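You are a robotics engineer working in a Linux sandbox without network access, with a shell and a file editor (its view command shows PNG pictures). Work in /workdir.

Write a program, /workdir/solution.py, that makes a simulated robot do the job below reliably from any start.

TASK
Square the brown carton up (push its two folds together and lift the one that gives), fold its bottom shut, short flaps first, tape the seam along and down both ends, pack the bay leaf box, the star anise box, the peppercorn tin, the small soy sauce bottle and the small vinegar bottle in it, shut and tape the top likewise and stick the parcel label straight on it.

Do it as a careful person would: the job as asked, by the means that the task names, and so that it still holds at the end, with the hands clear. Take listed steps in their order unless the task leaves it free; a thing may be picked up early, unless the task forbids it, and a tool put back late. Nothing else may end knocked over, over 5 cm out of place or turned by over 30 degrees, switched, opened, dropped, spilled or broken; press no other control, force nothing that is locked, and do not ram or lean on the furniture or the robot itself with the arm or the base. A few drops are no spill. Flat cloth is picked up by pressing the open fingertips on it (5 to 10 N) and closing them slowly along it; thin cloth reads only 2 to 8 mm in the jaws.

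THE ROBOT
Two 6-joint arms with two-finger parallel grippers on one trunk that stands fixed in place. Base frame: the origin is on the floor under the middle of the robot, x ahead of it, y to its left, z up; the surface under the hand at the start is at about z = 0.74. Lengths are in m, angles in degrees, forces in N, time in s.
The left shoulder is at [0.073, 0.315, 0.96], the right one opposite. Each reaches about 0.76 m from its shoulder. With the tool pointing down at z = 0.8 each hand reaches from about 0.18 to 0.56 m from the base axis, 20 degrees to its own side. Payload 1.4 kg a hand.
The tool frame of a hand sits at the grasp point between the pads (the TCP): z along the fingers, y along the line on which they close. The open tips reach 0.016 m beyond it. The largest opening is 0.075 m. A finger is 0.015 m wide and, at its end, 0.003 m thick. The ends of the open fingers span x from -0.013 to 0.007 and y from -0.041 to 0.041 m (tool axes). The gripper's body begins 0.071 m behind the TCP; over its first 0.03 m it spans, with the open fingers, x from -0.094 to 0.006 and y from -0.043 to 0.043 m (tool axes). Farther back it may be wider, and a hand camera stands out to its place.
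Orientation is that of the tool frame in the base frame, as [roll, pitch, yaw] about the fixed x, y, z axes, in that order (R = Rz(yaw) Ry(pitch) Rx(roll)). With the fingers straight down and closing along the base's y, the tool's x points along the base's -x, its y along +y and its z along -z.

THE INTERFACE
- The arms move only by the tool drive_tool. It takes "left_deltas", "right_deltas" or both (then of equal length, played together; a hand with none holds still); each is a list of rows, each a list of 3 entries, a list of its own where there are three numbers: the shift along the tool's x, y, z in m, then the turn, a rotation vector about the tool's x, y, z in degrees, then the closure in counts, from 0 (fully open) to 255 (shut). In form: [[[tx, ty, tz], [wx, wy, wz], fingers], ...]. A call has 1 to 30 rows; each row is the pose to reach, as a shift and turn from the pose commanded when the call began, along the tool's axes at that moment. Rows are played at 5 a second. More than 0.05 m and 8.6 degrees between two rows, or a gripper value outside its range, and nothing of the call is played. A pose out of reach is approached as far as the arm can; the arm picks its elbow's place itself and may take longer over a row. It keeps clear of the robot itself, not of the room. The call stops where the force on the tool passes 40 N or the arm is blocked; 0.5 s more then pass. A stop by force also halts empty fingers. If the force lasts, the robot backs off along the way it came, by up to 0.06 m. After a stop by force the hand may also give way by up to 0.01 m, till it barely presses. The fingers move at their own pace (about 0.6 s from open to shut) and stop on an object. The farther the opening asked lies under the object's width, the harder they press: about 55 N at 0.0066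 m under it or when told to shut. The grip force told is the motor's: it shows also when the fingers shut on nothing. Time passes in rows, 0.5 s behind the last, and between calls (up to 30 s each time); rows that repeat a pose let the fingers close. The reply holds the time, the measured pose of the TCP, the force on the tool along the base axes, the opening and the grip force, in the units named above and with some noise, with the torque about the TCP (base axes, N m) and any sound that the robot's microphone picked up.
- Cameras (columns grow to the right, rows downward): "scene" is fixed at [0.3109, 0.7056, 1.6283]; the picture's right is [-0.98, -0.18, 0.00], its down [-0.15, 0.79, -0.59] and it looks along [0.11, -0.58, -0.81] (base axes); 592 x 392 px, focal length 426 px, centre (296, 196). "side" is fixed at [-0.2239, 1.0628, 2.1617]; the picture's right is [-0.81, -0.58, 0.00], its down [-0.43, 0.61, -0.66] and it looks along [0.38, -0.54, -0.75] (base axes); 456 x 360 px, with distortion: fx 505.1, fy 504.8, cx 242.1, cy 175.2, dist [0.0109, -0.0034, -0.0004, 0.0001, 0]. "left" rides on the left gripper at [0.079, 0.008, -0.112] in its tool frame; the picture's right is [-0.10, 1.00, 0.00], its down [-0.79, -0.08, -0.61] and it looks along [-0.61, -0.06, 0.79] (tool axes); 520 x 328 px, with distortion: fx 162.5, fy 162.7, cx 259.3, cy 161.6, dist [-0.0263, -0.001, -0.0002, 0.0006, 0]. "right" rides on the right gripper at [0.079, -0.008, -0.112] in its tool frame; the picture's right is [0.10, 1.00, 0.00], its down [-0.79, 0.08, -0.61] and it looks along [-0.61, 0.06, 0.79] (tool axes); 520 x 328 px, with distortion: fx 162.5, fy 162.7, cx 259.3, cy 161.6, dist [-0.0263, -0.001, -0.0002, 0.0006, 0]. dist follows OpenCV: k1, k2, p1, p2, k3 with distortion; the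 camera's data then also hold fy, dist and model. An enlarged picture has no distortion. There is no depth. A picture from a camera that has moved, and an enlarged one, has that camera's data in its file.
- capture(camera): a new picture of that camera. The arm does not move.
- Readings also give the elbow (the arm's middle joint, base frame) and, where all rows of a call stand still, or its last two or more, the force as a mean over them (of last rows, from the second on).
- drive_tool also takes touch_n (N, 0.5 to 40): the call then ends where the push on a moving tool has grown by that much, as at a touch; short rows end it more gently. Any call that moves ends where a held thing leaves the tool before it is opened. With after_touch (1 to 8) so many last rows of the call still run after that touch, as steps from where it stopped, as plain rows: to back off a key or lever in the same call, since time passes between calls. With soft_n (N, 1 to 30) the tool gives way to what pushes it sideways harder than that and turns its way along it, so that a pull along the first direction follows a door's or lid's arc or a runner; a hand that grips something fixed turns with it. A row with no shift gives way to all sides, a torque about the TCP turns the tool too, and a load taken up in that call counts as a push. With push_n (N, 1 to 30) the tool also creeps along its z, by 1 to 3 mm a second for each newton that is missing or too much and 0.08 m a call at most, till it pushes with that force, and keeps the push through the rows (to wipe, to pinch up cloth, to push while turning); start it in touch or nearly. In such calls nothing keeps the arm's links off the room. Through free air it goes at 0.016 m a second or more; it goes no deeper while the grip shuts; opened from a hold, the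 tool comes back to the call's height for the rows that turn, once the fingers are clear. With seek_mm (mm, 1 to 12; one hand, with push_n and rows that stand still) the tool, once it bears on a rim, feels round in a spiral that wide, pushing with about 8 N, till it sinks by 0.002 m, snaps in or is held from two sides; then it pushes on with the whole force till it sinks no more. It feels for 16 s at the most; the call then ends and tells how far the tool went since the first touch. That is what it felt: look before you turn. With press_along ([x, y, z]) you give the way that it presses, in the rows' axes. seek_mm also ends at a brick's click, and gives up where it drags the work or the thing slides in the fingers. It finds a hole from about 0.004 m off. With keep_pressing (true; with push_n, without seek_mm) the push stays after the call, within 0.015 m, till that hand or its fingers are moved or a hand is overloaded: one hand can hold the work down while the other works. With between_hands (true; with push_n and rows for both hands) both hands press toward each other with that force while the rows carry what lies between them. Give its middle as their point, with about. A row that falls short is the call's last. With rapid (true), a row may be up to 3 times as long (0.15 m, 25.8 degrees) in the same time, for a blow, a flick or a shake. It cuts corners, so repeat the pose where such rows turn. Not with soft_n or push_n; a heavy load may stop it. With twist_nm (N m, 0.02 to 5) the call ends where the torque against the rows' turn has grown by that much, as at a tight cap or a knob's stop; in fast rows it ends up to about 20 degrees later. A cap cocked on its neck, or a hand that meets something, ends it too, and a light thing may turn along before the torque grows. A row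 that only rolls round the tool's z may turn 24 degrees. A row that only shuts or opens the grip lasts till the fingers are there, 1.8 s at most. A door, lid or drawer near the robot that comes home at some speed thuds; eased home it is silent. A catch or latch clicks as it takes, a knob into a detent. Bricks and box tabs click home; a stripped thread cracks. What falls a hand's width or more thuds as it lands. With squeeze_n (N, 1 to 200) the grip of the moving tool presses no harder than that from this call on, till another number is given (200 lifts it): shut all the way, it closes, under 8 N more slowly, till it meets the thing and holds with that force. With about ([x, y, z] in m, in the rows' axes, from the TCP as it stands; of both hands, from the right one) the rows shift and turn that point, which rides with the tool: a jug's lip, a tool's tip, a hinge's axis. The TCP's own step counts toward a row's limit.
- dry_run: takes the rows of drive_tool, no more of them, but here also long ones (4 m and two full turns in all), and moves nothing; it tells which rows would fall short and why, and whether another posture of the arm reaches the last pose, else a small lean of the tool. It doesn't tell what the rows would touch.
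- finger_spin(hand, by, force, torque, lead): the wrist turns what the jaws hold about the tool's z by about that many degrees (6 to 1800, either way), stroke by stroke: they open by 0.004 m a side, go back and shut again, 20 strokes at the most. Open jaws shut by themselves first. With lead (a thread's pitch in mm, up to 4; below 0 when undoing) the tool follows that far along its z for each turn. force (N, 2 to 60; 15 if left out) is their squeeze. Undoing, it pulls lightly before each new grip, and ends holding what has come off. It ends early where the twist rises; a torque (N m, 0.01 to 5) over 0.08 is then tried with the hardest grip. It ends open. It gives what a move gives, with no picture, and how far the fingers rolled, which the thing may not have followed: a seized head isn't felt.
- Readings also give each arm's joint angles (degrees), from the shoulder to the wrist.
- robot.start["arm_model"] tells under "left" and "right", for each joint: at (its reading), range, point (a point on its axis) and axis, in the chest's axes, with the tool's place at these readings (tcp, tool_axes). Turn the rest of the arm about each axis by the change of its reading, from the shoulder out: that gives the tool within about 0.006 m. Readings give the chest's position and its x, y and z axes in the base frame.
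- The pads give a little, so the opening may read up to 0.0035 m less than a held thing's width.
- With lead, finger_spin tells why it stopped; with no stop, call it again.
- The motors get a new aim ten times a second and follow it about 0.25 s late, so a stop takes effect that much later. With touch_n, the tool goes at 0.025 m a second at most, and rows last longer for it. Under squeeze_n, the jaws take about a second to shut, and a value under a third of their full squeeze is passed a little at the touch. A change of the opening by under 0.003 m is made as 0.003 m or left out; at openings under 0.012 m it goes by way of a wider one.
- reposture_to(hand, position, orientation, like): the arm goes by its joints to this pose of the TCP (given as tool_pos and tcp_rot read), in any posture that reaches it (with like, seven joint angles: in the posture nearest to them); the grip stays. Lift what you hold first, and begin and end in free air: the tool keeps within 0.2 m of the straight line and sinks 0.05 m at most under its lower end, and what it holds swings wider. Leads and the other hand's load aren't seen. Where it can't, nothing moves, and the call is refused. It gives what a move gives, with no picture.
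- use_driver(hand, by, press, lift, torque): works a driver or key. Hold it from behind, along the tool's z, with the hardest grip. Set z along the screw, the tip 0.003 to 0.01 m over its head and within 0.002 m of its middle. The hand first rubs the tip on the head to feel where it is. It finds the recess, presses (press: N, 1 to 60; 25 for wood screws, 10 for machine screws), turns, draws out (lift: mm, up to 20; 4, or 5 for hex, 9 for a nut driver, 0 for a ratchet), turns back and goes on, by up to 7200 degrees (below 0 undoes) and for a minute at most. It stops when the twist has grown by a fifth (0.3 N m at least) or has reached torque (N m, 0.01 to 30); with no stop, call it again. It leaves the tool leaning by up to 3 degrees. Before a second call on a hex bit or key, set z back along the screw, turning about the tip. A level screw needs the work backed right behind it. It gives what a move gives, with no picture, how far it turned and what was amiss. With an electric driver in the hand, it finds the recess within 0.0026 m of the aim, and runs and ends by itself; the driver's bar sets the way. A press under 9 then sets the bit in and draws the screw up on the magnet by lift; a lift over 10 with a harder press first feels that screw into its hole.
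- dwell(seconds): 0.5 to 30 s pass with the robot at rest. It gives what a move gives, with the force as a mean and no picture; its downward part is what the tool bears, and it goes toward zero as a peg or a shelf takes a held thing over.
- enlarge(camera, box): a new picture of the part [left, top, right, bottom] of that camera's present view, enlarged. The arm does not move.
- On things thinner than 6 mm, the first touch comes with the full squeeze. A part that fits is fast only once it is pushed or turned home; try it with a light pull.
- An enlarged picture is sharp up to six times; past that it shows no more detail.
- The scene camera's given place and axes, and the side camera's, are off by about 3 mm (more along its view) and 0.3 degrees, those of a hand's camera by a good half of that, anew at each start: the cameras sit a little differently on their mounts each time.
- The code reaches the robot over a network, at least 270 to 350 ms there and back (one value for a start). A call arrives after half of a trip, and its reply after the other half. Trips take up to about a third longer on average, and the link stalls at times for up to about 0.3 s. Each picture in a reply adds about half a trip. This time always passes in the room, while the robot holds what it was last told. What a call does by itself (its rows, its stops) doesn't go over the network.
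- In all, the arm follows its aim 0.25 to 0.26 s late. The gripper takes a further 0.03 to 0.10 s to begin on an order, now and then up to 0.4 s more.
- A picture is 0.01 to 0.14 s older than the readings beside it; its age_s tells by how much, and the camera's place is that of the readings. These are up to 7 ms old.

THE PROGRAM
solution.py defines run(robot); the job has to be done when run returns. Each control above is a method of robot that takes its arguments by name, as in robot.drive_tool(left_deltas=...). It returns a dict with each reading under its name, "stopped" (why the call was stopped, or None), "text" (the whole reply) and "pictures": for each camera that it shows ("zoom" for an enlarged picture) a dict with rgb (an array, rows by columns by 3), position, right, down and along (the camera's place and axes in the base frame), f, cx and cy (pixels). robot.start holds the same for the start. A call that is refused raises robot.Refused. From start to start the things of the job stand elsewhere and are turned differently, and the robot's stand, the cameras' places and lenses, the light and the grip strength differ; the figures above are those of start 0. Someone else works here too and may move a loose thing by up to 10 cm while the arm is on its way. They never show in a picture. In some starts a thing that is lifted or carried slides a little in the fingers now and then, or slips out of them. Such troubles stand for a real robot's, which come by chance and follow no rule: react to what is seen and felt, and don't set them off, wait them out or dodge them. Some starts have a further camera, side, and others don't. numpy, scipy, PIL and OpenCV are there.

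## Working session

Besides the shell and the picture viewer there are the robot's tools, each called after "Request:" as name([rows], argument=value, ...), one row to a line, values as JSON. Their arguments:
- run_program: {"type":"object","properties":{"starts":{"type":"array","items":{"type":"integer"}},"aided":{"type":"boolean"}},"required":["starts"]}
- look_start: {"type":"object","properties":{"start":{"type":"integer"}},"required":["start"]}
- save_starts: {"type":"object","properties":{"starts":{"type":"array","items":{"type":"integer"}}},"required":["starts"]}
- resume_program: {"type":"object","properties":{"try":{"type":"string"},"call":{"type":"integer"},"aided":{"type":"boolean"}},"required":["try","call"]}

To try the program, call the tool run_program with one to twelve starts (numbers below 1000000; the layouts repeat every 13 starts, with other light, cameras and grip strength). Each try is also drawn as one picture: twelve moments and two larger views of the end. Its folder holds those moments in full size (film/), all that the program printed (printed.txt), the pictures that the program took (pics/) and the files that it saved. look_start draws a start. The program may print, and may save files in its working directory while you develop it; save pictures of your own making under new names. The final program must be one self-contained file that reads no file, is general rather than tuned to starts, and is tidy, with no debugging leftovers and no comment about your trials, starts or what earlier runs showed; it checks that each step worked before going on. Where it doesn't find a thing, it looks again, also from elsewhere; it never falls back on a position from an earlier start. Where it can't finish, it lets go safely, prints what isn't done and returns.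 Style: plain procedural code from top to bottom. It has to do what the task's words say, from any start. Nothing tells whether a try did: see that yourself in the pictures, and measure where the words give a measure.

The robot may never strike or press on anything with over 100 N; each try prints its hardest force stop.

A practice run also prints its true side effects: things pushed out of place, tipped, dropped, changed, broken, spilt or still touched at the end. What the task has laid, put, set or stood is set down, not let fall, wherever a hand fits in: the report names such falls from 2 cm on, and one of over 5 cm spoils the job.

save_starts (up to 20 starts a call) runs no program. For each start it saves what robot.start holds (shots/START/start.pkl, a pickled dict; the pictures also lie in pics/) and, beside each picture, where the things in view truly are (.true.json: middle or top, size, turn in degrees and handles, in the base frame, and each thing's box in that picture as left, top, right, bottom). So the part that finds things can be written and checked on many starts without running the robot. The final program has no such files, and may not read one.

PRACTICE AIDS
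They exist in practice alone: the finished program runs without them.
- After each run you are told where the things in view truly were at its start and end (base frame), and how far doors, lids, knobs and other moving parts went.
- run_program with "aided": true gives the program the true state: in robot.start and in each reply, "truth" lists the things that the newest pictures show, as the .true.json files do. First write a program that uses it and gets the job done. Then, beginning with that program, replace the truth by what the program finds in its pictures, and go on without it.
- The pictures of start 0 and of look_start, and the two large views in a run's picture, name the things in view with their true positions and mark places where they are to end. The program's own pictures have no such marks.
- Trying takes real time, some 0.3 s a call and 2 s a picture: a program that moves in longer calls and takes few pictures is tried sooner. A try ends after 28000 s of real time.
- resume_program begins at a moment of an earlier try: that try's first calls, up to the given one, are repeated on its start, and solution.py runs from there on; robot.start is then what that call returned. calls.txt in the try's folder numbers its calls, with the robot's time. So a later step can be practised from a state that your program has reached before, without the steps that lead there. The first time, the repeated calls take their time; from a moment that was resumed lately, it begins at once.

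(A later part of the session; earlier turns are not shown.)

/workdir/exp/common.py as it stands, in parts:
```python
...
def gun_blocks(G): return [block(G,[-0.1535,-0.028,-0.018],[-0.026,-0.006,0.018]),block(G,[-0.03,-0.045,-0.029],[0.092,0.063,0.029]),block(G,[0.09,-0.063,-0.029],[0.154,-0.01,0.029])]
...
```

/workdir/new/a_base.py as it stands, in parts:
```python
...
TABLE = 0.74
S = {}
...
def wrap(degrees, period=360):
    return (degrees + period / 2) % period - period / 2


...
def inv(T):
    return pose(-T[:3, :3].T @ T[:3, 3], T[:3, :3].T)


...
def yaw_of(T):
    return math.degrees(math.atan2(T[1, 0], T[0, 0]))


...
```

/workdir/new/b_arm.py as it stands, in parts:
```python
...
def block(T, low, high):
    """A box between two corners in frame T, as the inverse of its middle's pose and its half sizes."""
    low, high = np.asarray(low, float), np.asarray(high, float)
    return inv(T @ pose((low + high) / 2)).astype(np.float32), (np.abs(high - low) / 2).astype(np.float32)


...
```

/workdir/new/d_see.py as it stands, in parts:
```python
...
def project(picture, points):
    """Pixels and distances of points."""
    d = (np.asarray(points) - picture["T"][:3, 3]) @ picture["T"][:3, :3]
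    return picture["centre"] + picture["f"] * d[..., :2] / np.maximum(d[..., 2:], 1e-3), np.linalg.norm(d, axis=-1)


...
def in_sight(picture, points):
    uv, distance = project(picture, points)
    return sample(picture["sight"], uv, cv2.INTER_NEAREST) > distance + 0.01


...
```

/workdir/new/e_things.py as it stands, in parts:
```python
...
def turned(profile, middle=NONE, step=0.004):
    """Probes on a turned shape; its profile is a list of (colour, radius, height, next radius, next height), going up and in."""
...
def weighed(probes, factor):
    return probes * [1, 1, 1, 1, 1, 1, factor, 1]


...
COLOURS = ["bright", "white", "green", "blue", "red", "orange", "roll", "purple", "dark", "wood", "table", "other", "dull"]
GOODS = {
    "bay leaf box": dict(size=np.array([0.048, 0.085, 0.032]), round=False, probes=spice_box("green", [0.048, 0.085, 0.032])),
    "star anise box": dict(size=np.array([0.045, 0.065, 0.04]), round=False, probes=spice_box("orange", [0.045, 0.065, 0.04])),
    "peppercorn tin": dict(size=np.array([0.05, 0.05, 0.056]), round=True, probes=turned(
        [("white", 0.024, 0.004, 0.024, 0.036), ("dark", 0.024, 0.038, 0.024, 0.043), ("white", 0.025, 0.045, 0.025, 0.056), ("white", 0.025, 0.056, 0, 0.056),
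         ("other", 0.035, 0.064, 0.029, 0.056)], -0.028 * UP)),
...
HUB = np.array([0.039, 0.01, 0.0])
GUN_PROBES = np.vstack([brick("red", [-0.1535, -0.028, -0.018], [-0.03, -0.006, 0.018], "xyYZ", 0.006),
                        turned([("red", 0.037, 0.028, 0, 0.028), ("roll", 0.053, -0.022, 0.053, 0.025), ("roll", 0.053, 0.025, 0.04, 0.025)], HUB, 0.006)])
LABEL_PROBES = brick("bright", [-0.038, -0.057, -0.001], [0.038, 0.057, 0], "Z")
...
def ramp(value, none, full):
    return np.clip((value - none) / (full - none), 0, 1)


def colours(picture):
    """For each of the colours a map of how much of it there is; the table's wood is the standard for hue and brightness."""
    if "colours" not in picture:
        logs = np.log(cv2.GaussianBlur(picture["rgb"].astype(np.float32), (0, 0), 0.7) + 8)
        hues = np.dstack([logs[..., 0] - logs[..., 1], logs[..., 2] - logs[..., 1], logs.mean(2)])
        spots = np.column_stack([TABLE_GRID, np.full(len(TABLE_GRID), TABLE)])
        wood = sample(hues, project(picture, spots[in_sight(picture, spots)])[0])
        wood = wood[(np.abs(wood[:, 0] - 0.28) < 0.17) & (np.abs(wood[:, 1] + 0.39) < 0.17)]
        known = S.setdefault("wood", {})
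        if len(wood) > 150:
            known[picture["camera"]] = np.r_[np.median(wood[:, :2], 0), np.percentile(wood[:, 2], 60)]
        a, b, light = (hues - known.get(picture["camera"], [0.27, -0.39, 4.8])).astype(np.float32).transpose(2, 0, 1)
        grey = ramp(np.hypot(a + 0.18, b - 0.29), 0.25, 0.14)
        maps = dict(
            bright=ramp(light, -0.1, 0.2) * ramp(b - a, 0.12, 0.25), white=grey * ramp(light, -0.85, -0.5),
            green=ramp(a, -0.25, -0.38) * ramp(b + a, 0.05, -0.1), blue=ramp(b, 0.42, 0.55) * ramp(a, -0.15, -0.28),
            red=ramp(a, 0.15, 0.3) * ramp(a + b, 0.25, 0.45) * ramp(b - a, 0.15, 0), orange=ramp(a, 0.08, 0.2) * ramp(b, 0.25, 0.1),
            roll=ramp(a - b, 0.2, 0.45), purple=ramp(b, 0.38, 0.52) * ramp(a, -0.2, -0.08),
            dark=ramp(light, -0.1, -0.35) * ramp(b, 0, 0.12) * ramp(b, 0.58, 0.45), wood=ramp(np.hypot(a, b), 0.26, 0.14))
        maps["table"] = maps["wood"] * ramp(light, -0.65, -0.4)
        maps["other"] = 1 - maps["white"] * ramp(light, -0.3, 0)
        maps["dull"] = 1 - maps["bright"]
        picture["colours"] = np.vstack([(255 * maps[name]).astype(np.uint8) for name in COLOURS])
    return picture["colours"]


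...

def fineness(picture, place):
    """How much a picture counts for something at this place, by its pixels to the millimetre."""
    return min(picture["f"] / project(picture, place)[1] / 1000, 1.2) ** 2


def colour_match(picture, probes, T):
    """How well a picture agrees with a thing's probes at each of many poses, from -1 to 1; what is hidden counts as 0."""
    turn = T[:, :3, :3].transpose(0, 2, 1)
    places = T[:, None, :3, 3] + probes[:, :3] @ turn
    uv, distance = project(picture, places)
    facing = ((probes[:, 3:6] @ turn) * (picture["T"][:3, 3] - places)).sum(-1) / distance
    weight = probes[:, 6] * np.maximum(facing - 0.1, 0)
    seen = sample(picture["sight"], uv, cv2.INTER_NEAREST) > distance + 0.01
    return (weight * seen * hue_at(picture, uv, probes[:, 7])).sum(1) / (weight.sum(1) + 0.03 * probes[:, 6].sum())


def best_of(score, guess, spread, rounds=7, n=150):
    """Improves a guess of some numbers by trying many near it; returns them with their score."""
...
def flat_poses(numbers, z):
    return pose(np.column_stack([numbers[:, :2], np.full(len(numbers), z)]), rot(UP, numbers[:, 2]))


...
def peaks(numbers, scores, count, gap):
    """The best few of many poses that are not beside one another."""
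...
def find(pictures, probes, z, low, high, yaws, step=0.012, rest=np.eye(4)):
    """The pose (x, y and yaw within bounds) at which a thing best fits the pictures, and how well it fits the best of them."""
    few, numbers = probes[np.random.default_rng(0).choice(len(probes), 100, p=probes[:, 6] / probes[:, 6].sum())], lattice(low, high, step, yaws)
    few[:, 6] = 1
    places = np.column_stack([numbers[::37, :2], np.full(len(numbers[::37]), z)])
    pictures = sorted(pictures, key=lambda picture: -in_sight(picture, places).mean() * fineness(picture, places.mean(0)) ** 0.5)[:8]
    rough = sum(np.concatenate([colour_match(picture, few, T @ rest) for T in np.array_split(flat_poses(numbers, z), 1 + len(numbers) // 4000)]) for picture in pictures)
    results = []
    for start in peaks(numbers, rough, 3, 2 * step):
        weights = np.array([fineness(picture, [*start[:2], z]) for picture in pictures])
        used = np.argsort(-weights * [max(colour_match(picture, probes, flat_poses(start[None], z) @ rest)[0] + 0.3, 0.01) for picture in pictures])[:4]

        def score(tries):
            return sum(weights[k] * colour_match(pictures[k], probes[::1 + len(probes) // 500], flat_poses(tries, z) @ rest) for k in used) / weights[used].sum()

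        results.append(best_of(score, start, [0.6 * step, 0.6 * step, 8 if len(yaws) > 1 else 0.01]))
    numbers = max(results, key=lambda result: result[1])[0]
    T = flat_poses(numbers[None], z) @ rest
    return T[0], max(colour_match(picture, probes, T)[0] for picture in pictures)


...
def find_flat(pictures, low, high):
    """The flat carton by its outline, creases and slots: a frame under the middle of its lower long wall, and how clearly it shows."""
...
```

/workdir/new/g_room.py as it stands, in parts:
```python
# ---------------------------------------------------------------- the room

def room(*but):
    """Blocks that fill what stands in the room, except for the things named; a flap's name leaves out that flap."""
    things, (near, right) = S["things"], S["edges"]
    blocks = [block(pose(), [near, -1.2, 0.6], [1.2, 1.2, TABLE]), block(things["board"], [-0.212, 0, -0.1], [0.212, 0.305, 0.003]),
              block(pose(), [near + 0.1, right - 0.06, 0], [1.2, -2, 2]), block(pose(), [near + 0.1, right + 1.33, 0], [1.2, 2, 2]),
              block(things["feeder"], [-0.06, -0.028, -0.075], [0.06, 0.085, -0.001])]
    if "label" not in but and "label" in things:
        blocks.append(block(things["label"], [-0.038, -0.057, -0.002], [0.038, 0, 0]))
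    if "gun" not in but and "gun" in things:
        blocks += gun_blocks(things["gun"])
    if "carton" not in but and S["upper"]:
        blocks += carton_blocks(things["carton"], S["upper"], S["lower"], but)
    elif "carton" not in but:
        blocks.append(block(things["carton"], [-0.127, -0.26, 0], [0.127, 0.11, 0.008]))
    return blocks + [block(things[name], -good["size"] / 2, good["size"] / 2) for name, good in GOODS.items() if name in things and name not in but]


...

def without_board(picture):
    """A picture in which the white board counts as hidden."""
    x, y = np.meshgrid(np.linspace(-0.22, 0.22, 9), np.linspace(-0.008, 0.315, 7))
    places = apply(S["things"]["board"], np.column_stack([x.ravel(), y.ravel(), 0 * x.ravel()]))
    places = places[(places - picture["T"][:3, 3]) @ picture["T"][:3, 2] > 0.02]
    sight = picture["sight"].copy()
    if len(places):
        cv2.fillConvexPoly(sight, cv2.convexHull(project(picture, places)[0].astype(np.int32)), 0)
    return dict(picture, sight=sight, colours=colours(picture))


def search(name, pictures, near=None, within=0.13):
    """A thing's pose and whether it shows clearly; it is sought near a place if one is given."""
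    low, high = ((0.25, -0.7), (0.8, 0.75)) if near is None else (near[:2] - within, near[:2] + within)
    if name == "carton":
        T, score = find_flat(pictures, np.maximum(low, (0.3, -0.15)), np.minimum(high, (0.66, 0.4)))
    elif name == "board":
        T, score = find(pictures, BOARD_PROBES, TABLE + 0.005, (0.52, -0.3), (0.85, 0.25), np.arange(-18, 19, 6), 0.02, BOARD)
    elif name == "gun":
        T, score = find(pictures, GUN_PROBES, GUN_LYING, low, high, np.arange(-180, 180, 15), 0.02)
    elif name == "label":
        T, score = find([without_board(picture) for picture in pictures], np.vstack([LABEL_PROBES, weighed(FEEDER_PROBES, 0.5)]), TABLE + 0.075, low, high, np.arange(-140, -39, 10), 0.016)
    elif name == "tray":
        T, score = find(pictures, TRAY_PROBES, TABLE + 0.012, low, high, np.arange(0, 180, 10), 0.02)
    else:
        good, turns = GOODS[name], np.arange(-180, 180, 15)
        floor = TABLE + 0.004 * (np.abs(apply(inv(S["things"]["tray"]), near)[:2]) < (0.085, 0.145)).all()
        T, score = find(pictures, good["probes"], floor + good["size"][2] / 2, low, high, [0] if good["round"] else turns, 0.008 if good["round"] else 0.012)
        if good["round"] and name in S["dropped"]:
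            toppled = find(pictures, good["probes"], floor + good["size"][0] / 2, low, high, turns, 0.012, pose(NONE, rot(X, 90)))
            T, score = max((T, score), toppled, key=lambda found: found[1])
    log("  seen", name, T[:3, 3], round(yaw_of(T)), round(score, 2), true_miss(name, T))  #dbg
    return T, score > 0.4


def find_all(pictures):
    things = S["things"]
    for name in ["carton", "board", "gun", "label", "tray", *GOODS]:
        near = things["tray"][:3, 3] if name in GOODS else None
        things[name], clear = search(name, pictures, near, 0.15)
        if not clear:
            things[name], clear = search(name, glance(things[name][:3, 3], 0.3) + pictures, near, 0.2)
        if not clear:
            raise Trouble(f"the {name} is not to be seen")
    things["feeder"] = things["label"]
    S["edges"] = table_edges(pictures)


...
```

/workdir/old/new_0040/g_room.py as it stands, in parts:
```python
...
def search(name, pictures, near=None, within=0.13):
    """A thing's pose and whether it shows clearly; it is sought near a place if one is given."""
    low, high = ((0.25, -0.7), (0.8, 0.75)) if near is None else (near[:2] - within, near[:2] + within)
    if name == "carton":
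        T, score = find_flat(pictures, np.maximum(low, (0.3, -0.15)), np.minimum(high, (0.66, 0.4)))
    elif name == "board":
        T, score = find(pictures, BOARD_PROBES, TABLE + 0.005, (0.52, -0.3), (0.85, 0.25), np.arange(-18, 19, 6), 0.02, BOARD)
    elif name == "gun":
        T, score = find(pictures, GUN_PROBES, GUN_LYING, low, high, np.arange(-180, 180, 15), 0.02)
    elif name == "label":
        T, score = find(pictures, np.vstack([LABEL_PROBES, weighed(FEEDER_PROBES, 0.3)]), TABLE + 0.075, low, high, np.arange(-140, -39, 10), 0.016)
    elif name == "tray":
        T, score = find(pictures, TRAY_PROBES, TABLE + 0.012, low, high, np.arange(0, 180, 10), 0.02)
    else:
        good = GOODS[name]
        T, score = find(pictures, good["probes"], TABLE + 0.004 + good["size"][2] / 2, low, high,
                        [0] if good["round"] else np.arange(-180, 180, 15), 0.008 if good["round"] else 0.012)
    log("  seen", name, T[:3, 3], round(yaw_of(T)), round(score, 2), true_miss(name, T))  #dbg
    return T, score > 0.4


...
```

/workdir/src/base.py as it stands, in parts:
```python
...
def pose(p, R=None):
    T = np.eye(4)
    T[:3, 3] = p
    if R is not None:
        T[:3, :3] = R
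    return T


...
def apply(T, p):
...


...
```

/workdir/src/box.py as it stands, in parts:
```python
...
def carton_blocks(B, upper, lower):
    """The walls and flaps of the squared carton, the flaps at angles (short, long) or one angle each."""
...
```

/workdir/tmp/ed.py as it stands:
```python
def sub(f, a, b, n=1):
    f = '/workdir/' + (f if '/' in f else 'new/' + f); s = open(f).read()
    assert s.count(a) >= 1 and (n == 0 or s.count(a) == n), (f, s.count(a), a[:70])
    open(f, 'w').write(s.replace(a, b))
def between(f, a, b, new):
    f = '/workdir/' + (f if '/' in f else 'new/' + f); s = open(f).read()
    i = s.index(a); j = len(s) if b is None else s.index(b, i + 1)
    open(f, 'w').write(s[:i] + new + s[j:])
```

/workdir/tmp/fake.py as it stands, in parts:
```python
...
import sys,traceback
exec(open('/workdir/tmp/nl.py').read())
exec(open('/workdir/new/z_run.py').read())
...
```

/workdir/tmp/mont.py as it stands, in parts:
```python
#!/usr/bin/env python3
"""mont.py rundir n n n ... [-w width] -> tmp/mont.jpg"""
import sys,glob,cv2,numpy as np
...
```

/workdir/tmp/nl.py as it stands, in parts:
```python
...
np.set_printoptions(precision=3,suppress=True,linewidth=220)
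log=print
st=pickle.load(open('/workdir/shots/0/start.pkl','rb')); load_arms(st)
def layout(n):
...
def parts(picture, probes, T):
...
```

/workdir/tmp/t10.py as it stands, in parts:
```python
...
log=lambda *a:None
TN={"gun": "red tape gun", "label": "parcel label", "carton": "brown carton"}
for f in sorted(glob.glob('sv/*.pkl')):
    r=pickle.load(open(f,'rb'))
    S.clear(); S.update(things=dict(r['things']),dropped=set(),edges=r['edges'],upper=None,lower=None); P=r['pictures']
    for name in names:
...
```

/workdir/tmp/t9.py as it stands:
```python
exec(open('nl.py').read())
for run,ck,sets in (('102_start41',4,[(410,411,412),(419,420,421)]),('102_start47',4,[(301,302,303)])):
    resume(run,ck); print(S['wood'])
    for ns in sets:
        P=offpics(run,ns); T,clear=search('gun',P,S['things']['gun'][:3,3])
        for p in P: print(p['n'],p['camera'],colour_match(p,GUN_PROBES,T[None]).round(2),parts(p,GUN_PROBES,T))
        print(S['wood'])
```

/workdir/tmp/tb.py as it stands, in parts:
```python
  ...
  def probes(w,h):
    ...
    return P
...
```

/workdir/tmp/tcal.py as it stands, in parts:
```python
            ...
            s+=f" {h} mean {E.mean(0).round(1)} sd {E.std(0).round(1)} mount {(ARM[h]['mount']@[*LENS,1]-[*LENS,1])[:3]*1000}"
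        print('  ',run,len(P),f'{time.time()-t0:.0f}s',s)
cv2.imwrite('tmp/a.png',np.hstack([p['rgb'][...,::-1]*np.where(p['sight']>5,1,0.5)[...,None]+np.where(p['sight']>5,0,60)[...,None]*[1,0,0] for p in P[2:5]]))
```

```bash
cd /workdir/tmp; cat > t11.py <<'E'
exec(open('nl.py').read())
# full survey benchmark
TN={"gun": "red tape gun", "label": "parcel label", "carton": "brown carton"}
out=[]
def log(*a): out.append(a)
def glance(*a): return []
def true_miss(name,T):
    t=r['truth'].get(TN.get(name,name))
    if not t: return ''
    e=T[:2,3]-t['centre'][:2]-r['shift'][:2]; y=wrap(yaw_of(T)-t['yaw']-90*(name=='carton')) if name not in GOODS or not GOODS[name]['round'] else 0
    return f"{np.linalg.norm(e)*1000:.0f}/{abs(y):.0f}"+(' BAD' if np.linalg.norm(e)>0.02 or abs(y)>15 else '')
for f in sorted(glob.glob('sv/*%s*.pkl'%(sys.argv[1] if len(sys.argv)>1 else ''))):
    r=pickle.load(open(f,'rb')); out.clear(); t0=time.time()
    S.clear(); S.update(things={},dropped=set(),upper=None,lower=None); P=r['pictures']
    if os.environ.get('NOSIDE'): P=[p for p in P if p['camera']!='side']
    try: find_all(P)
    except Trouble as e: print(e)
    print(f[3:-4],' | '.join(f"{a[1].replace('small ','')[:4]} {a[4]:.2f} {a[5]}" for a in out if a[0].strip()=='seen'),f"{time.time()-t0:.0f}s")
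E
python3 t11.py; python3 t10.py "peppercorn tin,gun"; python3 t9.py
```

```text
102_start41 cart 1.21 0/0 | boar 0.47  | gun 0.81 4/2 | labe 0.82 3/2 | tray 0.86  | bay  0.75 3/1 | star 0.69 2/2 | pepp 0.74 4/0 | soy  0.73 5/0 | vine 0.68 3/0 22s
102_start42 cart 1.38 0/0 | boar 0.59  | gun 0.62 4/4 | labe 0.86 2/1 | tray 0.79  | bay  0.79 1/0 | star 0.70 1/1 | pepp 0.82 1/0 | soy  0.63 1/0 | vine 0.74 2/0 21s
102_start43 cart 1.55 0/1 | boar 0.50  | gun 0.80 2/2 | labe 0.90 3/1 | tray 0.75  | bay  0.86 2/0 | star 0.71 1/0 | pepp 0.56 198/0 BAD | soy  0.70 3/0 | vine 0.74 1/0 22s
102_start44 cart 1.26 0/0 | boar 0.52  | gun 0.80 2/0 | labe 0.85 4/1 | tray 0.70  | bay  0.82 1/1 | star 0.69 1/1 | pepp 0.80 2/0 | soy  0.73 2/0 | vine 0.75 2/0 23s
102_start45 cart 1.40 1/0 | boar 0.55  | gun 0.78 1/3 | labe 0.89 1/0 | tray 0.94  | bay  0.78 2/0 | star 0.60 3/2 | pepp 0.66 200/0 BAD | soy  0.76 2/0 | vine 0.73 1/0 20s
102_start46 cart 1.33 0/1 | boar 0.51  | gun 0.80 4/2 | labe 0.84 3/3 | tray 0.93  | bay  0.84 1/2 | star 0.53 0/1 | pepp 0.81 1/0 | soy  0.74 2/0 | vine 0.74 1/0 21s
102_start47 cart 1.51 0/1 | boar 0.56  | gun 0.74 2/1 | labe 0.89 2/0 | tray 0.71  | bay  0.83 5/0 | star 0.72 5/1 | pepp 0.62 2/0 | soy  0.60 2/0 | vine 0.68 1/0 22s
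102_start48 cart 1.70 0/0 | boar 0.58  | gun 0.80 3/2 | labe 0.91 2/1 | tray 0.65  | bay  0.83 3/0 | star 0.63 3/0 | pepp 0.78 2/0 | soy  0.73 0/0 | vine 0.73 2/0 22s
102_start41 peppercorn found miss [1 4] [0.65 0.63 0.53 0.64 0.48]
102_start41 gun found miss [-1  5] [0.65 0.75 0.66 0.76 0.71]
102_start42 peppercorn found miss [0 1] [0.81 0.7  0.64 0.03 0.54]
102_start42 gun found miss [-4  7] [0.36 0.36 0.6  0.56 0.47]
102_start43 peppercorn found miss [ 124 -155] [0.7  0.54 0.55 0.51 0.6 ]
102_start43 gun found miss [-2 -1] [0.74 0.68 0.61 0.39 0.64]
102_start44 peppercorn found miss [ 2 -2] [0.48 0.56 0.31 0.76 0.64]
102_start44 gun found miss [0 2] [0.77 0.55 0.54 0.74 0.39]
102_start45 peppercorn found miss [199  11] [0.58 0.83 0.74 0.62 0.55]
102_start45 gun found miss [-1  1] [0.75 0.74 0.62 0.52 0.66]
102_start46 peppercorn found miss [0 1] [0.8  0.2  0.47 0.63 0.62]
102_start46 gun found miss [-4 -1] [0.7  0.47 0.66 0.68 0.21]
102_start47 peppercorn found miss [-2  1] [0.31 0.16 0.64 0.49 0.49]
102_start47 gun found miss [-1  1] [0.69 0.7  0.7  0.69 0.47]
102_start48 peppercorn found miss [1 1] [0.78 0.54 0.23 0.63 0.6 ]
102_start48 gun found miss [-2  2] [0.77 0.47 0.29 0.72 0.67]
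{'side': array([ 0.26 , -0.428,  4.877], dtype=float32), 'scene': array([ 0.25 , -0.411,  4.872], dtype=float32), 'right': array([ 0.356, -0.465,  4.877], dtype=float32), 'left': array([ 0.257, -0.417,  4.773], dtype=float32)}
  seen gun [ 0.36  -0.565  0.769] 19 0.35 
410 scene [0.] red w=0.61 seen=0.00 hue=0.00 | roll w=0.39 seen=0.00 hue=0.00
411 side [0.35] red w=0.53 seen=1.00 hue=0.35 | roll w=0.47 seen=1.00 hue=0.43
412 right [0.26] red w=0.65 seen=0.61 hue=0.73 | roll w=0.35 seen=0.48 hue=-0.04
{'side': array([ 0.258, -0.421,  4.786], dtype=float32), 'scene': array([ 0.262, -0.418,  4.834], dtype=float32), 'right': array([ 0.356, -0.465,  4.877], dtype=float32), 'left': array([ 0.257, -0.417,  4.773], dtype=float32)}
  seen gun [ 0.36  -0.547  0.769] 24 0.5 
419 scene [0.] red w=0.61 seen=0.00 hue=0.00 | roll w=0.39 seen=0.00 hue=0.00
420 side [0.5] red w=0.52 seen=1.00 hue=0.60 | roll w=0.48 seen=1.00 hue=0.50
421 right [0.4] red w=0.62 seen=0.64 hue=0.77 | roll w=0.38 seen=0.39 hue=0.96
{'side': array([ 0.265, -0.426,  4.688], dtype=float32), 'scene': array([ 0.265, -0.421,  4.854], dtype=float32), 'right': array([ 0.346, -0.434,  4.884], dtype=float32), 'left': array([ 0.257, -0.417,  4.773], dtype=float32)}
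{'scene': array([ 0.268, -0.397,  4.899], dtype=float32), 'side': array([ 0.28 , -0.441,  4.736], dtype=float32), 'right': array([ 0.275, -0.421,  4.971], dtype=float32), 'left': array([ 0.266, -0.415,  4.897], dtype=float32)}
  seen gun [ 0.553 -0.361  0.769] 61 0.33 
301 scene [0.26] red w=0.61 seen=0.48 hue=0.99 | roll w=0.39 seen=0.70 hue=-0.02
302 side [0.33] red w=0.61 seen=0.75 hue=0.60 | roll w=0.39 seen=1.00 hue=0.22
303 right [-0.02] red w=0.65 seen=0.71 hue=0.26 | roll w=0.35 seen=0.53 hue=-0.79
{'scene': array([ 0.261, -0.391,  4.875], dtype=float32), 'side': array([ 0.292, -0.454,  4.555], dtype=float32), 'right': array([ 0.293, -0.434,  4.685], dtype=float32), 'left': array([ 0.266, -0.415,  4.897], dtype=float32)}
```

```bash
cd /workdir; cp -r new new_bak102; cd tmp; cat > e1.py <<'E'
from ed import *
between('g_room.py','def room(*but):','def glance(','''def known_blocks(*but):
    """Blocks that fill the things on the table, except for those named; a flap's name leaves out that flap."""
    things = {name: T for name, T in S["things"].items() if name not in but}
    blocks = [block(things[name], *corners) for name, corners in SHAPES.items() if name in things]
    if "gun" in things:
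        blocks += gun_blocks(things["gun"])
    if "carton" in things:
        blocks += carton_blocks(things["carton"], S["upper"], S["lower"], but) if S["upper"] else [block(things["carton"], [-0.127, -0.26, 0], [0.127, 0.11, 0.008])]
    return blocks


def room(*but):
    """Blocks for the table, for what stands at its two ends and for the things on it."""
    near, right = S["edges"]
    return [block(pose(), [near, -1.2, 0.6], [1.2, 1.2, TABLE]), block(pose(), [near + 0.1, right - 0.06, 0], [1.2, -2, 2]),
            block(pose(), [near + 0.1, right + 1.33, 0], [1.2, 2, 2])] + known_blocks(*but)


''')
sub('g_room.py','''# ---------------------------------------------------------------- the room

''','''# ---------------------------------------------------------------- the room

SHAPES = {"board": ([-0.212, 0, -0.1], [0.212, 0.305, 0.003]), "feeder": ([-0.06, -0.028, -0.075], [0.06, 0.085, -0.001]),
          "label": ([-0.038, -0.057, -0.002], [0.038, 0, 0]), **{name: (-good["size"] / 2, good["size"] / 2) for name, good in GOODS.items()}}


''')
between('g_room.py','def without_board(','def search(','''def without(picture, blocks):
    """A picture in which some blocks, and whatever is in line with them, count as hidden."""
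    sight, grid = picture["sight"].copy(), np.array(list(itertools.product(np.linspace(-1, 1, 7), repeat=3)))
    for back, half in blocks:
        places = apply(inv(back), grid * (half + 0.003))
        places = places[(places - picture["T"][:3, 3]) @ picture["T"][:3, 2] > 0.02]
        if len(places):
            cv2.fillConvexPoly(sight, cv2.convexHull(project(picture, places)[0].astype(np.int32)), 0)
    return dict(picture, sight=sight, colours=colours(picture))


''')
sub('g_room.py','''    if name == "carton":
        T, score = find_flat(''','''    if name != "carton":
        pictures = [without(picture, known_blocks(name, *["feeder"] * (name == "label"))) for picture in pictures]
    if name == "carton":
        T, score = find_flat(''')
sub('g_room.py','find([without_board(picture) for picture in pictures], np','find(pictures, np')
sub('g_room.py','''    for name in ["carton", "board", "gun", "label", "tray", *GOODS]:''','''    for name in ["carton", "board", "gun", "label", "tray", *sorted(GOODS, key=lambda name: "tin" in name)]:''')
sub('e_things.py','''from -1 to 1; what is hidden counts as 0."""''','''from -1 to 1; the more is hidden, the nearer to 0."""''')
sub('e_things.py','''/ (weight.sum(1) + 0.03 * probes[:, 6].sum())''','''/ ((weight * (0.5 + 0.5 * seen)).sum(1) + 0.03 * probes[:, 6].sum())''')
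sub('e_things.py','''red=ramp(a, 0.15, 0.3) * ramp(a + b, 0.25, 0.45) * ramp(b - a, 0.15, 0)''','''red=ramp(a, 0.03, 0.15) * ramp(a + b, 0.25, 0.45) * ramp(b - a, 0.4, 0.2)''')
sub('e_things.py','''roll=ramp(a - b, 0.2, 0.45)''','''roll=ramp(a - b, 0.08, 0.25)''')
sub('e_things.py','''                        turned([("red", 0.037, 0.028, 0, 0.028), ("roll", 0.053, -0.022, 0.053, 0.025), ("roll", 0.053, 0.025, 0.04, 0.025)], HUB, 0.006)])''',
'''                        turned([("red", 0.037, 0.028, 0, 0.028)], HUB, 0.006),
                        weighed(turned([("roll", 0.053, -0.022, 0.053, 0.025), ("roll", 0.053, 0.025, 0.04, 0.025)], HUB, 0.006), 0.4)])''')
E
python3 e1.py; python3 t11.py;  python3 t9.py | grep -v "^{"
```

```text
102_start41 cart 1.21 0/0 | boar 0.52  | gun 0.81 5/3 | labe 0.82 4/1 | tray 0.88  | bay  0.75 3/1 | star 0.71 2/1 | soy  0.73 5/0 | vine 0.68 3/0 | pepp 0.74 4/0 19s
102_start42 cart 1.38 0/0 | boar 0.60  | gun 0.49 53/86 BAD | labe 0.79 3/1 | tray 0.87  | bay  0.79 2/0 | star 0.70 1/1 | soy  0.64 1/0 | vine 0.74 2/0 | pepp 0.81 1/0 20s
102_start43 cart 1.55 0/1 | boar 0.54  | gun 0.76 2/1 | labe 0.90 2/1 | tray 0.81  | bay  0.86 2/0 | star 0.70 1/0 | soy  0.66 3/0 | vine 0.75 1/0 | pepp 0.78 2/0 19s
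102_start44 cart 1.26 0/0 | boar 0.55  | gun 0.83 2/0 | labe 0.84 8/1 | tray 0.70  | bay  0.83 1/1 | star 0.65 1/1 | soy  0.73 2/0 | vine 0.74 2/0 | pepp 0.80 3/0 19s
102_start45 cart 1.40 1/0 | boar 0.57  | gun 0.78 3/2 | labe 0.89 1/0 | tray 0.93  | bay  0.79 2/0 | star 0.60 3/2 | soy  0.70 2/0 | vine 0.73 1/0 | pepp 0.83 4/0 19s
102_start46 cart 1.33 0/1 | boar 0.56  | gun 0.78 4/2 | labe 0.82 4/2 | tray 0.93  | bay  0.84 1/2 | star 0.53 0/1 | soy  0.74 2/0 | vine 0.74 1/0 | pepp 0.82 1/0 18s
102_start47 cart 1.51 0/1 | boar 0.57  | gun 0.82 1/1 | labe 0.89 2/0 | tray 0.72  | bay  0.84 5/0 | star 0.71 5/2 | soy  0.68 4/0 | vine 0.70 0/0 | pepp 0.60 1/0 18s
102_start48 cart 1.70 0/0 | boar 0.59  | gun 0.76 3/1 | labe 0.88 2/1 | tray 0.67  | bay  0.83 2/0 | star 0.63 3/0 | soy  0.74 1/0 | vine 0.73 1/0 | pepp 0.78 2/0 19s
  seen gun [ 0.365 -0.562  0.769] 20 0.52 
410 scene [0.] red w=0.79 seen=0.00 hue=0.00 | roll w=0.21 seen=0.00 hue=0.00
411 side [0.34] red w=0.74 seen=1.00 hue=0.38 | roll w=0.26 seen=1.00 hue=0.34
412 right [0.52] red w=0.82 seen=0.56 hue=0.96 | roll w=0.18 seen=0.44 hue=0.19
  seen gun [ 0.36  -0.547  0.769] 24 0.59 
419 scene [0.] red w=0.79 seen=0.00 hue=0.00 | roll w=0.21 seen=0.00 hue=0.00
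420 side [0.54] red w=0.73 seen=1.00 hue=0.61 | roll w=0.27 seen=1.00 hue=0.57
421 right [0.52] red w=0.80 seen=0.64 hue=0.76 | roll w=0.20 seen=0.39 hue=0.98
  seen gun [ 0.553 -0.36   0.769] 61 0.54 
301 scene [0.52] red w=0.80 seen=0.48 hue=0.99 | roll w=0.20 seen=0.73 hue=0.41
302 side [0.43] red w=0.80 seen=0.75 hue=0.62 | roll w=0.20 seen=1.00 hue=0.26
303 right [0.47] red w=0.82 seen=0.69 hue=0.86 | roll w=0.18 seen=0.53 hue=-0.52
```

```bash
cd /workdir/tmp; cat > t12.py <<'E'
exec(open('nl.py').read())
r=pickle.load(open(f'sv/{sys.argv[1]}.pkl','rb')); name=sys.argv[2]
S.clear(); S.update(things=dict(r['things']),dropped=set(),edges=r['edges'],upper=None,lower=None); P=r['pictures']
T=S['things'][name]; probes=GUN_PROBES if name=='gun' else GOODS[name]['probes']
P=[without(p,known_blocks(name)) for p in P]
m=np.array([colour_match(p,probes,T[None])[0] for p in P]); k=np.argsort(-np.array([in_sight(p,apply(T,probes[:,:3])).mean()*fineness(p,T[:3,3]) for p in P]))
ims=[]
for i in k[:6]:
    p=P[i]; print(p['n'],p['camera'],m[i].round(2),fineness(p,T[:3,3]).round(2),parts(p,probes,T))
    uv,d=project(p,T[:3,3]); h=int(p['f']*0.2/d); M=np.array([[170/h,0,170-uv[0]*170/h],[0,170/h,170-uv[1]*170/h]])
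    a=cv2.warpAffine(p['rgb'][...,::-1].copy(),M,(340,340)); H=len(p['rgb']); c=colours(p); g=lambda n:c[COLOURS.index(n)*H:][:H]
    b=cv2.warpAffine(np.dstack([(p['sight']<0.3).astype(np.uint8)*120,g('roll'),g('red')]),M,(340,340))
    for q in project(p,apply(T,probes[::3,:3]))[0]: cv2.circle(b,tuple((M@[*q,1]).astype(int).tolist()),0,(255,255,255))
    ims.append(np.hstack([a,b]))
cv2.imwrite('mont.jpg',np.vstack([np.hstack(ims[i:i+2]) for i in (0,2,4)]))
E
python3 t12.py 102_start42 gun
```

```text
41 side 0.43 0.86 red w=0.77 seen=0.37 hue=0.81 | roll w=0.23 seen=0.47 hue=1.00
33 right 0.09 0.33 red w=0.82 seen=1.00 hue=0.17 | roll w=0.18 seen=1.00 hue=-0.26
25 right 0.37 0.33 red w=0.78 seen=0.72 hue=0.29 | roll w=0.22 seen=0.94 hue=0.99
42 side 0.42 0.62 red w=0.77 seen=0.36 hue=0.80 | roll w=0.23 seen=0.45 hue=1.00
11 right 0.18 0.25 red w=0.81 seen=1.00 hue=0.23 | roll w=0.19 seen=0.89 hue=0.05
39 scene 0.19 0.9 red w=0.79 seen=0.09 hue=0.88 | roll w=0.21 seen=0.31 hue=1.00
```

View /workdir/tmp/mont.jpg

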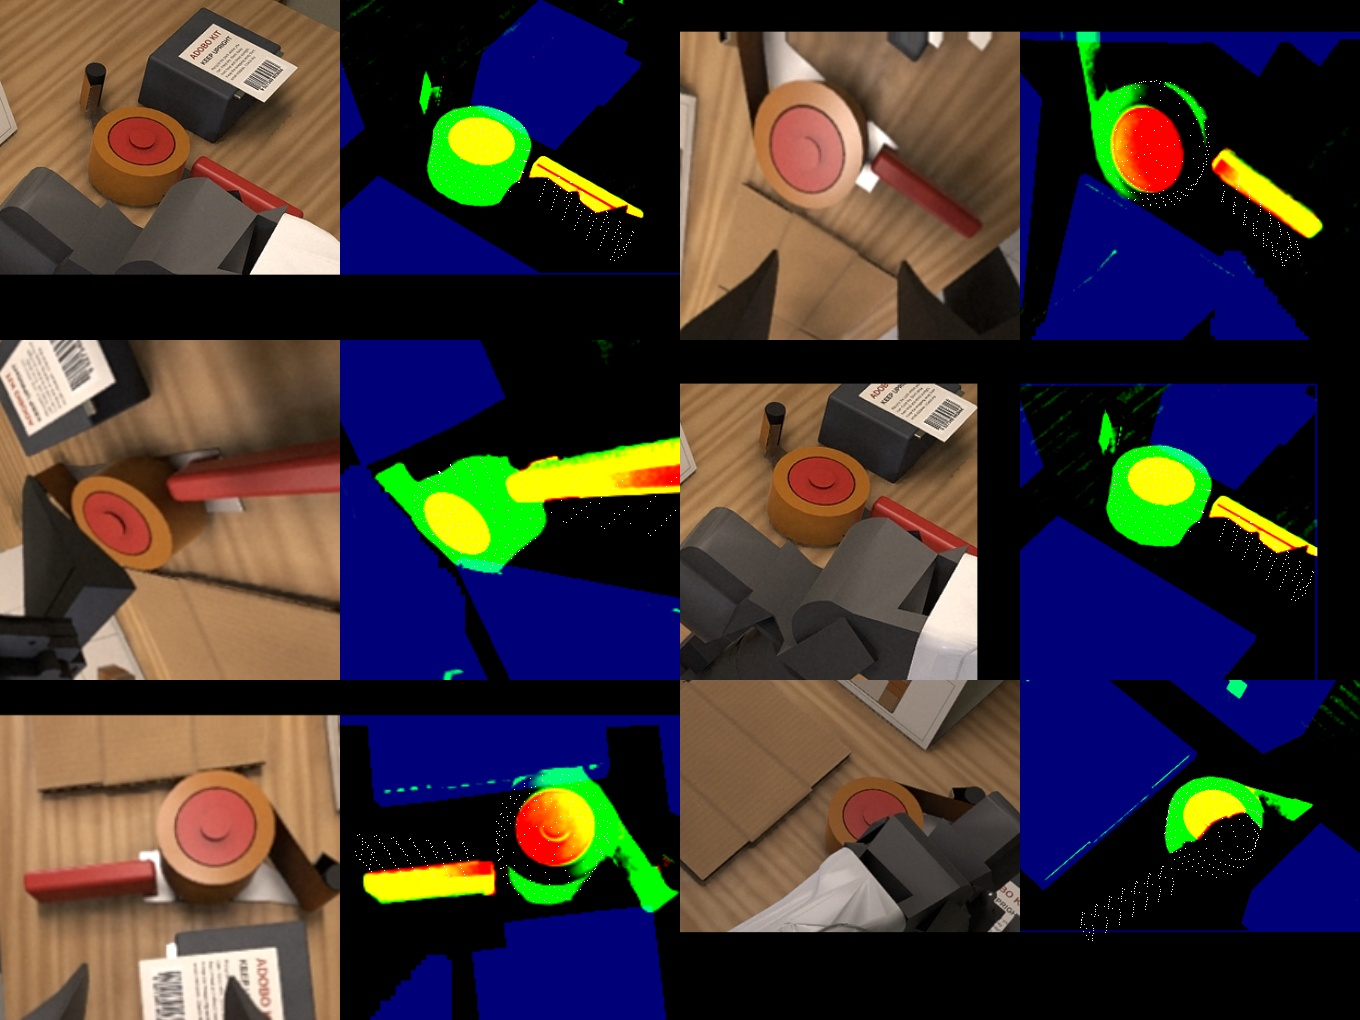

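```bash
cd /workdir/tmp; cat > e2.py <<'E'
from ed import *
between('e_things.py','def fineness(','def colour_match(','''def fineness(picture, place):
    """How much a picture counts for something at this place, by the size of its pixels and the doubt about its camera."""
    distance = project(picture, place)[1]
    return 1 / (2 * (distance / picture["f"]) ** 2 + (0.002 + 0.003 * distance) ** 2)


def best_views(pictures, places, count):
    """The few pictures that show some places best, each with its share of the say."""
    weights = np.array([(in_sight(picture, places).mean() + 0.01) * fineness(picture, places.mean(0)) for picture in pictures])
    best = np.argsort(-weights)[:count]
    return [(pictures[k], weights[k] / weights[best].sum()) for k in best]


''')
between('e_things.py','''    places = np.column_stack([numbers[::37, :2]''','''    numbers = max(results''','''    views = best_views(pictures, flat_poses(numbers[::37], z)[:, :3, 3], 8)
    parts = np.array_split(flat_poses(numbers, z) @ rest, 1 + len(numbers) // 4000)
    rough = sum(share ** 0.5 * np.concatenate([colour_match(picture, few, T) for T in parts]) for picture, share in views)
    results = []
    for start in peaks(numbers, rough, 4, 2 * step):
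        views = best_views(pictures, apply(flat_poses(start[None], z)[0] @ rest, few[:, :3]), 5)

        def score(tries):
            return sum(share * colour_match(picture, probes[::1 + len(probes) // 400], flat_poses(tries, z) @ rest) for picture, share in views)

        results.append(best_of(score, start, [0.6 * step, 0.6 * step, 8 if len(yaws) > 1 else 0.01]))
    D["pooled"] = np.sort([result[1] for result in results])[::-1].round(2)  #dbg
''')
sub('g_room.py','round(score, 2), true_miss(name, T))  #dbg','round(score, 2), true_miss(name, T), D.pop("pooled", ""))  #dbg')
sub('tmp/nl.py','log=print\n','log=print; D={}\n')
sub('tmp/t11.py','{a[5]}"','{a[5]} {a[6][:2]}"')
E
python3 e2.py; python3 t11.py;  python3 t9.py | grep seen.gun
```

```text
102_start41 cart 1.21 0/0  | boar 0.57  [0.51 0.5 ] | gun 0.83 4/0 [0.75 0.55] | labe 0.84 4/1 [0.67 0.66] | tray 0.89  [0.7  0.29] | bay  0.79 4/2 [0.66 0.66] | star 0.67 3/0 [0.51 0.49] | soy  0.73 5/0 [0.58 0.58] | vine 0.68 4/0 [0.49 0.  ] | pepp 0.73 4/0 [0.59 0.23] 21s
102_start42 cart 1.38 0/0  | boar 0.64  [0.55 0.55] | gun 0.67 3/0 [0.6 0.6] | labe 0.87 3/0 [0.77 0.76] | tray 0.87  [0.64 0.25] | bay  0.74 3/1 [0.65 0.64] | star 0.65 3/0 [0.59 0.59] | soy  0.65 3/0 [0.45 0.44] | vine 0.74 2/0 [0.57 0.56] | pepp 0.81 2/0 [0.67 0.18] 21s
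102_start43 cart 1.55 0/1  | boar 0.57  [0.52 0.45] | gun 0.76 5/0 [0.61 0.53] | labe 0.90 1/2 [0.69 0.68] | tray 0.81  [0.62 0.31] | bay  0.86 2/0 [0.75 0.7 ] | star 0.63 2/0 [0.6  0.54] | soy  0.72 3/0 [0.57 0.57] | vine 0.75 1/0 [0.58 0.  ] | pepp 0.73 2/0 [0.47 0.46] 21s
102_start44 cart 1.26 0/0  | boar 0.60  [0.52 0.47] | gun 0.82 3/1 [0.68 0.59] | labe 0.88 5/0 [0.8  0.79] | tray 0.72  [0.6 0.3] | bay  0.74 3/0 [0.57 0.57] | star 0.62 6/3 [0.53 0.52] | soy  0.81 4/0 [0.71 0.69] | vine 0.63 4/0 [0.4 0. ] | pepp 0.80 4/0 [0.77 0.73] 22s
102_start45 cart 1.40 1/0  | boar 0.57  [0.54 0.53] | gun 0.78 3/1 [0.66 0.59] | labe 0.88 1/0 [0.81 0.8 ] | tray 0.93  [0.67 0.27] | bay  0.78 3/0 [0.72 0.72] | star 0.61 1/0 [0.55 0.55] | soy  0.76 3/0 [0.59 0.59] | vine 0.61 2/0 [0.53 0.  ] | pepp 0.84 4/0 [0.74 0.73] 22s
102_start46 cart 1.33 0/1  | boar 0.61  [0.54 0.54] | gun 0.79 4/1 [0.67 0.66] | labe 0.87 2/0 [0.62 0.6 ] | tray 0.92  [0.59 0.56] | bay  0.85 1/0 [0.79 0.79] | star 0.57 2/0 [0.55 0.54] | soy  0.76 1/0 [0.73 0.69] | vine 0.76 3/0 [0.65 0.65] | pepp 0.79 2/0 [0.65 0.64] 21s
the tray is not to be seen
102_start47 cart 1.51 0/1  | boar 0.60  [0.54 0.54] | gun 0.85 1/0 [0.64 0.55] | labe 0.88 4/1 [0.71 0.71] | tray 0.34  [0.3  0.26] | tray 0.34  [0.3  0.26] 19s
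102_start48 cart 1.70 0/0  | boar 0.59  [0.51 0.48] | gun 0.78 3/0 [0.64 0.55] | labe 0.92 3/1 [0.84 0.75] | tray 0.74  [0.61 0.26] | bay  0.83 3/1 [0.7 0.7] | star 0.65 4/0 [0.61 0.54] | soy  0.75 2/0 [0.59 0.58] | vine 0.73 2/0 [0.56 0.  ] | pepp 0.72 4/0 [0.66 0.59] 21s
  seen gun [ 0.361 -0.565  0.769] 19 0.54  [0.5  0.27 0.18 0.17]
  seen gun [ 0.361 -0.552  0.769] 22 0.57  [0.57 0.35 0.34 0.31]
  seen gun [ 0.553 -0.364  0.769] 59 0.51  [0.48 0.37 0.35 0.26]
```

```bash
cd /workdir/tmp; python3 - <<'E'
import pickle,numpy as np
L=pickle.load(open('L.pkl','rb'))
for n in range(13):
    print(n,[(k,np.round(v['centre'][:2],2).tolist(),round(v['yaw'])) for k,v in L[n].items() if 'tray' in k or 'tin' in k or 'gun' in k or 'label' in k and 'centre' in v])
print(L[0].keys())
E
sed -n '/^def find(/,/^# ---/p' ../new/e_things.py
```

```text
0 [('peppercorn tin', [0.5, 0.33], 139), ('parcel label', [0.46, -0.46], -94), ('label feeder', [0.49, -0.46], -94), ('red tape gun', [0.47, -0.29], -4)]
1 [('peppercorn tin', [0.52, 0.54], 41), ('parcel label', [0.49, -0.41], -90), ('red tape gun', [0.46, -0.25], 9), ('label feeder', [0.52, -0.41], -90), ('goods tray', [0.55, 0.43], 41)]
2 [('peppercorn tin', [0.47, 0.36], 132), ('parcel label', [0.48, -0.4], -99), ('goods tray', [0.58, 0.4], 132), ('red tape gun', [0.53, -0.26], 0)]
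3 [('peppercorn tin', [0.42, 0.52], 118), ('parcel label', [0.44, -0.31], -90), ('red tape gun', [0.43, -0.16], 0), ('label feeder', [0.47, -0.31], -90)]
4 [('peppercorn tin', [0.5, 0.42], 63), ('parcel label', [0.42, -0.46], -91)]
5 [('peppercorn tin', [0.45, 0.24], 159), ('parcel label', [0.44, -0.51], -90)]
6 [('peppercorn tin', [0.42, 0.32], 118), ('parcel label', [0.42, -0.51], -83), ('label feeder', [0.44, -0.51], -83), ('red tape gun', [0.42, -0.32], -2), ('goods tray', [0.53, 0.33], 118)]
7 [('peppercorn tin', [0.51, 0.48], -1), ('parcel label', [0.42, -0.47], -81), ('goods tray', [0.46, 0.38], -1), ('label feeder', [0.45, -0.46], -81), ('red tape gun', [0.4, -0.29], 0)]
8 [('peppercorn tin', [0.51, 0.65], 18), ('parcel label', [0.39, -0.31], -101), ('red tape gun', [0.41, -0.12], -7)]
9 [('peppercorn tin', [0.49, 0.35], 65), ('parcel label', [0.5, -0.5], -97), ('label feeder', [0.52, -0.5], -97), ('red tape gun', [0.51, -0.34], 4)]
10 [('peppercorn tin', [0.35, 0.23], 177), ('parcel label', [0.44, -0.46], -86), ('goods tray', [0.39, 0.34], 177)]
11 [('peppercorn tin', [0.57, 0.43], -93), ('parcel label', [0.48, -0.37], -76), ('red tape gun', [0.45, -0.18], -1), ('goods tray', [0.47, 0.48], -93)]
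12 [('peppercorn tin', [0.46, 0.49], 48), ('parcel label', [0.49, -0.46], -90), ('red tape gun', [0.45, -0.28], -5), ('label feeder', [0.52, -0.46], -90), ('goods tray', [0.52, 0.39], 48)]
dict_keys(['brown carton', 'bay leaf box', 'brown carton inside', 'star anise box', 'peppercorn tin', 'small soy sauce bottle', 'small vinegar bottle', 'parcel label', 'brown carton back bottom flap', 'brown carton front bottom flap', 'brown carton left bottom flap', 'brown carton back wall', 'brown carton left wall', 'brown carton back top flap', 'brown carton front top flap', 'brown carton left top flap', 'label feeder', 'red tape gun', 'brown carton right bottom flap'])
def find(pictures, probes, z, low, high, yaws, step=0.012, rest=np.eye(4)):
    """The pose (x, y and yaw within bounds) at which a thing best fits the pictures, and how well it fits the best of them."""
    few, numbers = probes[np.random.default_rng(0).choice(len(probes), 100, p=probes[:, 6] / probes[:, 6].sum())], lattice(low, high, step, yaws)
    few[:, 6] = 1
    views = best_views(pictures, flat_poses(numbers[::37], z)[:, :3, 3], 8)
    parts = np.array_split(flat_poses(numbers, z) @ rest, 1 + len(numbers) // 4000)
    rough = sum(share ** 0.5 * np.concatenate([colour_match(picture, few, T) for T in parts]) for picture, share in views)
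    results = []
    for start in peaks(numbers, rough, 4, 2 * step):
        views = best_views(pictures, apply(flat_poses(start[None], z)[0] @ rest, few[:, :3]), 5)

        def score(tries):
            return sum(share * colour_match(picture, probes[::1 + len(probes) // 400], flat_poses(tries, z) @ rest) for picture, share in views)

        results.append(best_of(score, start, [0.6 * step, 0.6 * step, 8 if len(yaws) > 1 else 0.01]))
    D["pooled"] = np.sort([result[1] for result in results])[::-1].round(2)  #dbg
    numbers = max(results, key=lambda result: result[1])[0]
    T = flat_poses(numbers[None], z) @ rest
    return T[0], max(colour_match(picture, probes, T)[0] for picture in pictures)


# ---------------------------------------------------------------- the table and the flat carton, seen from above
```

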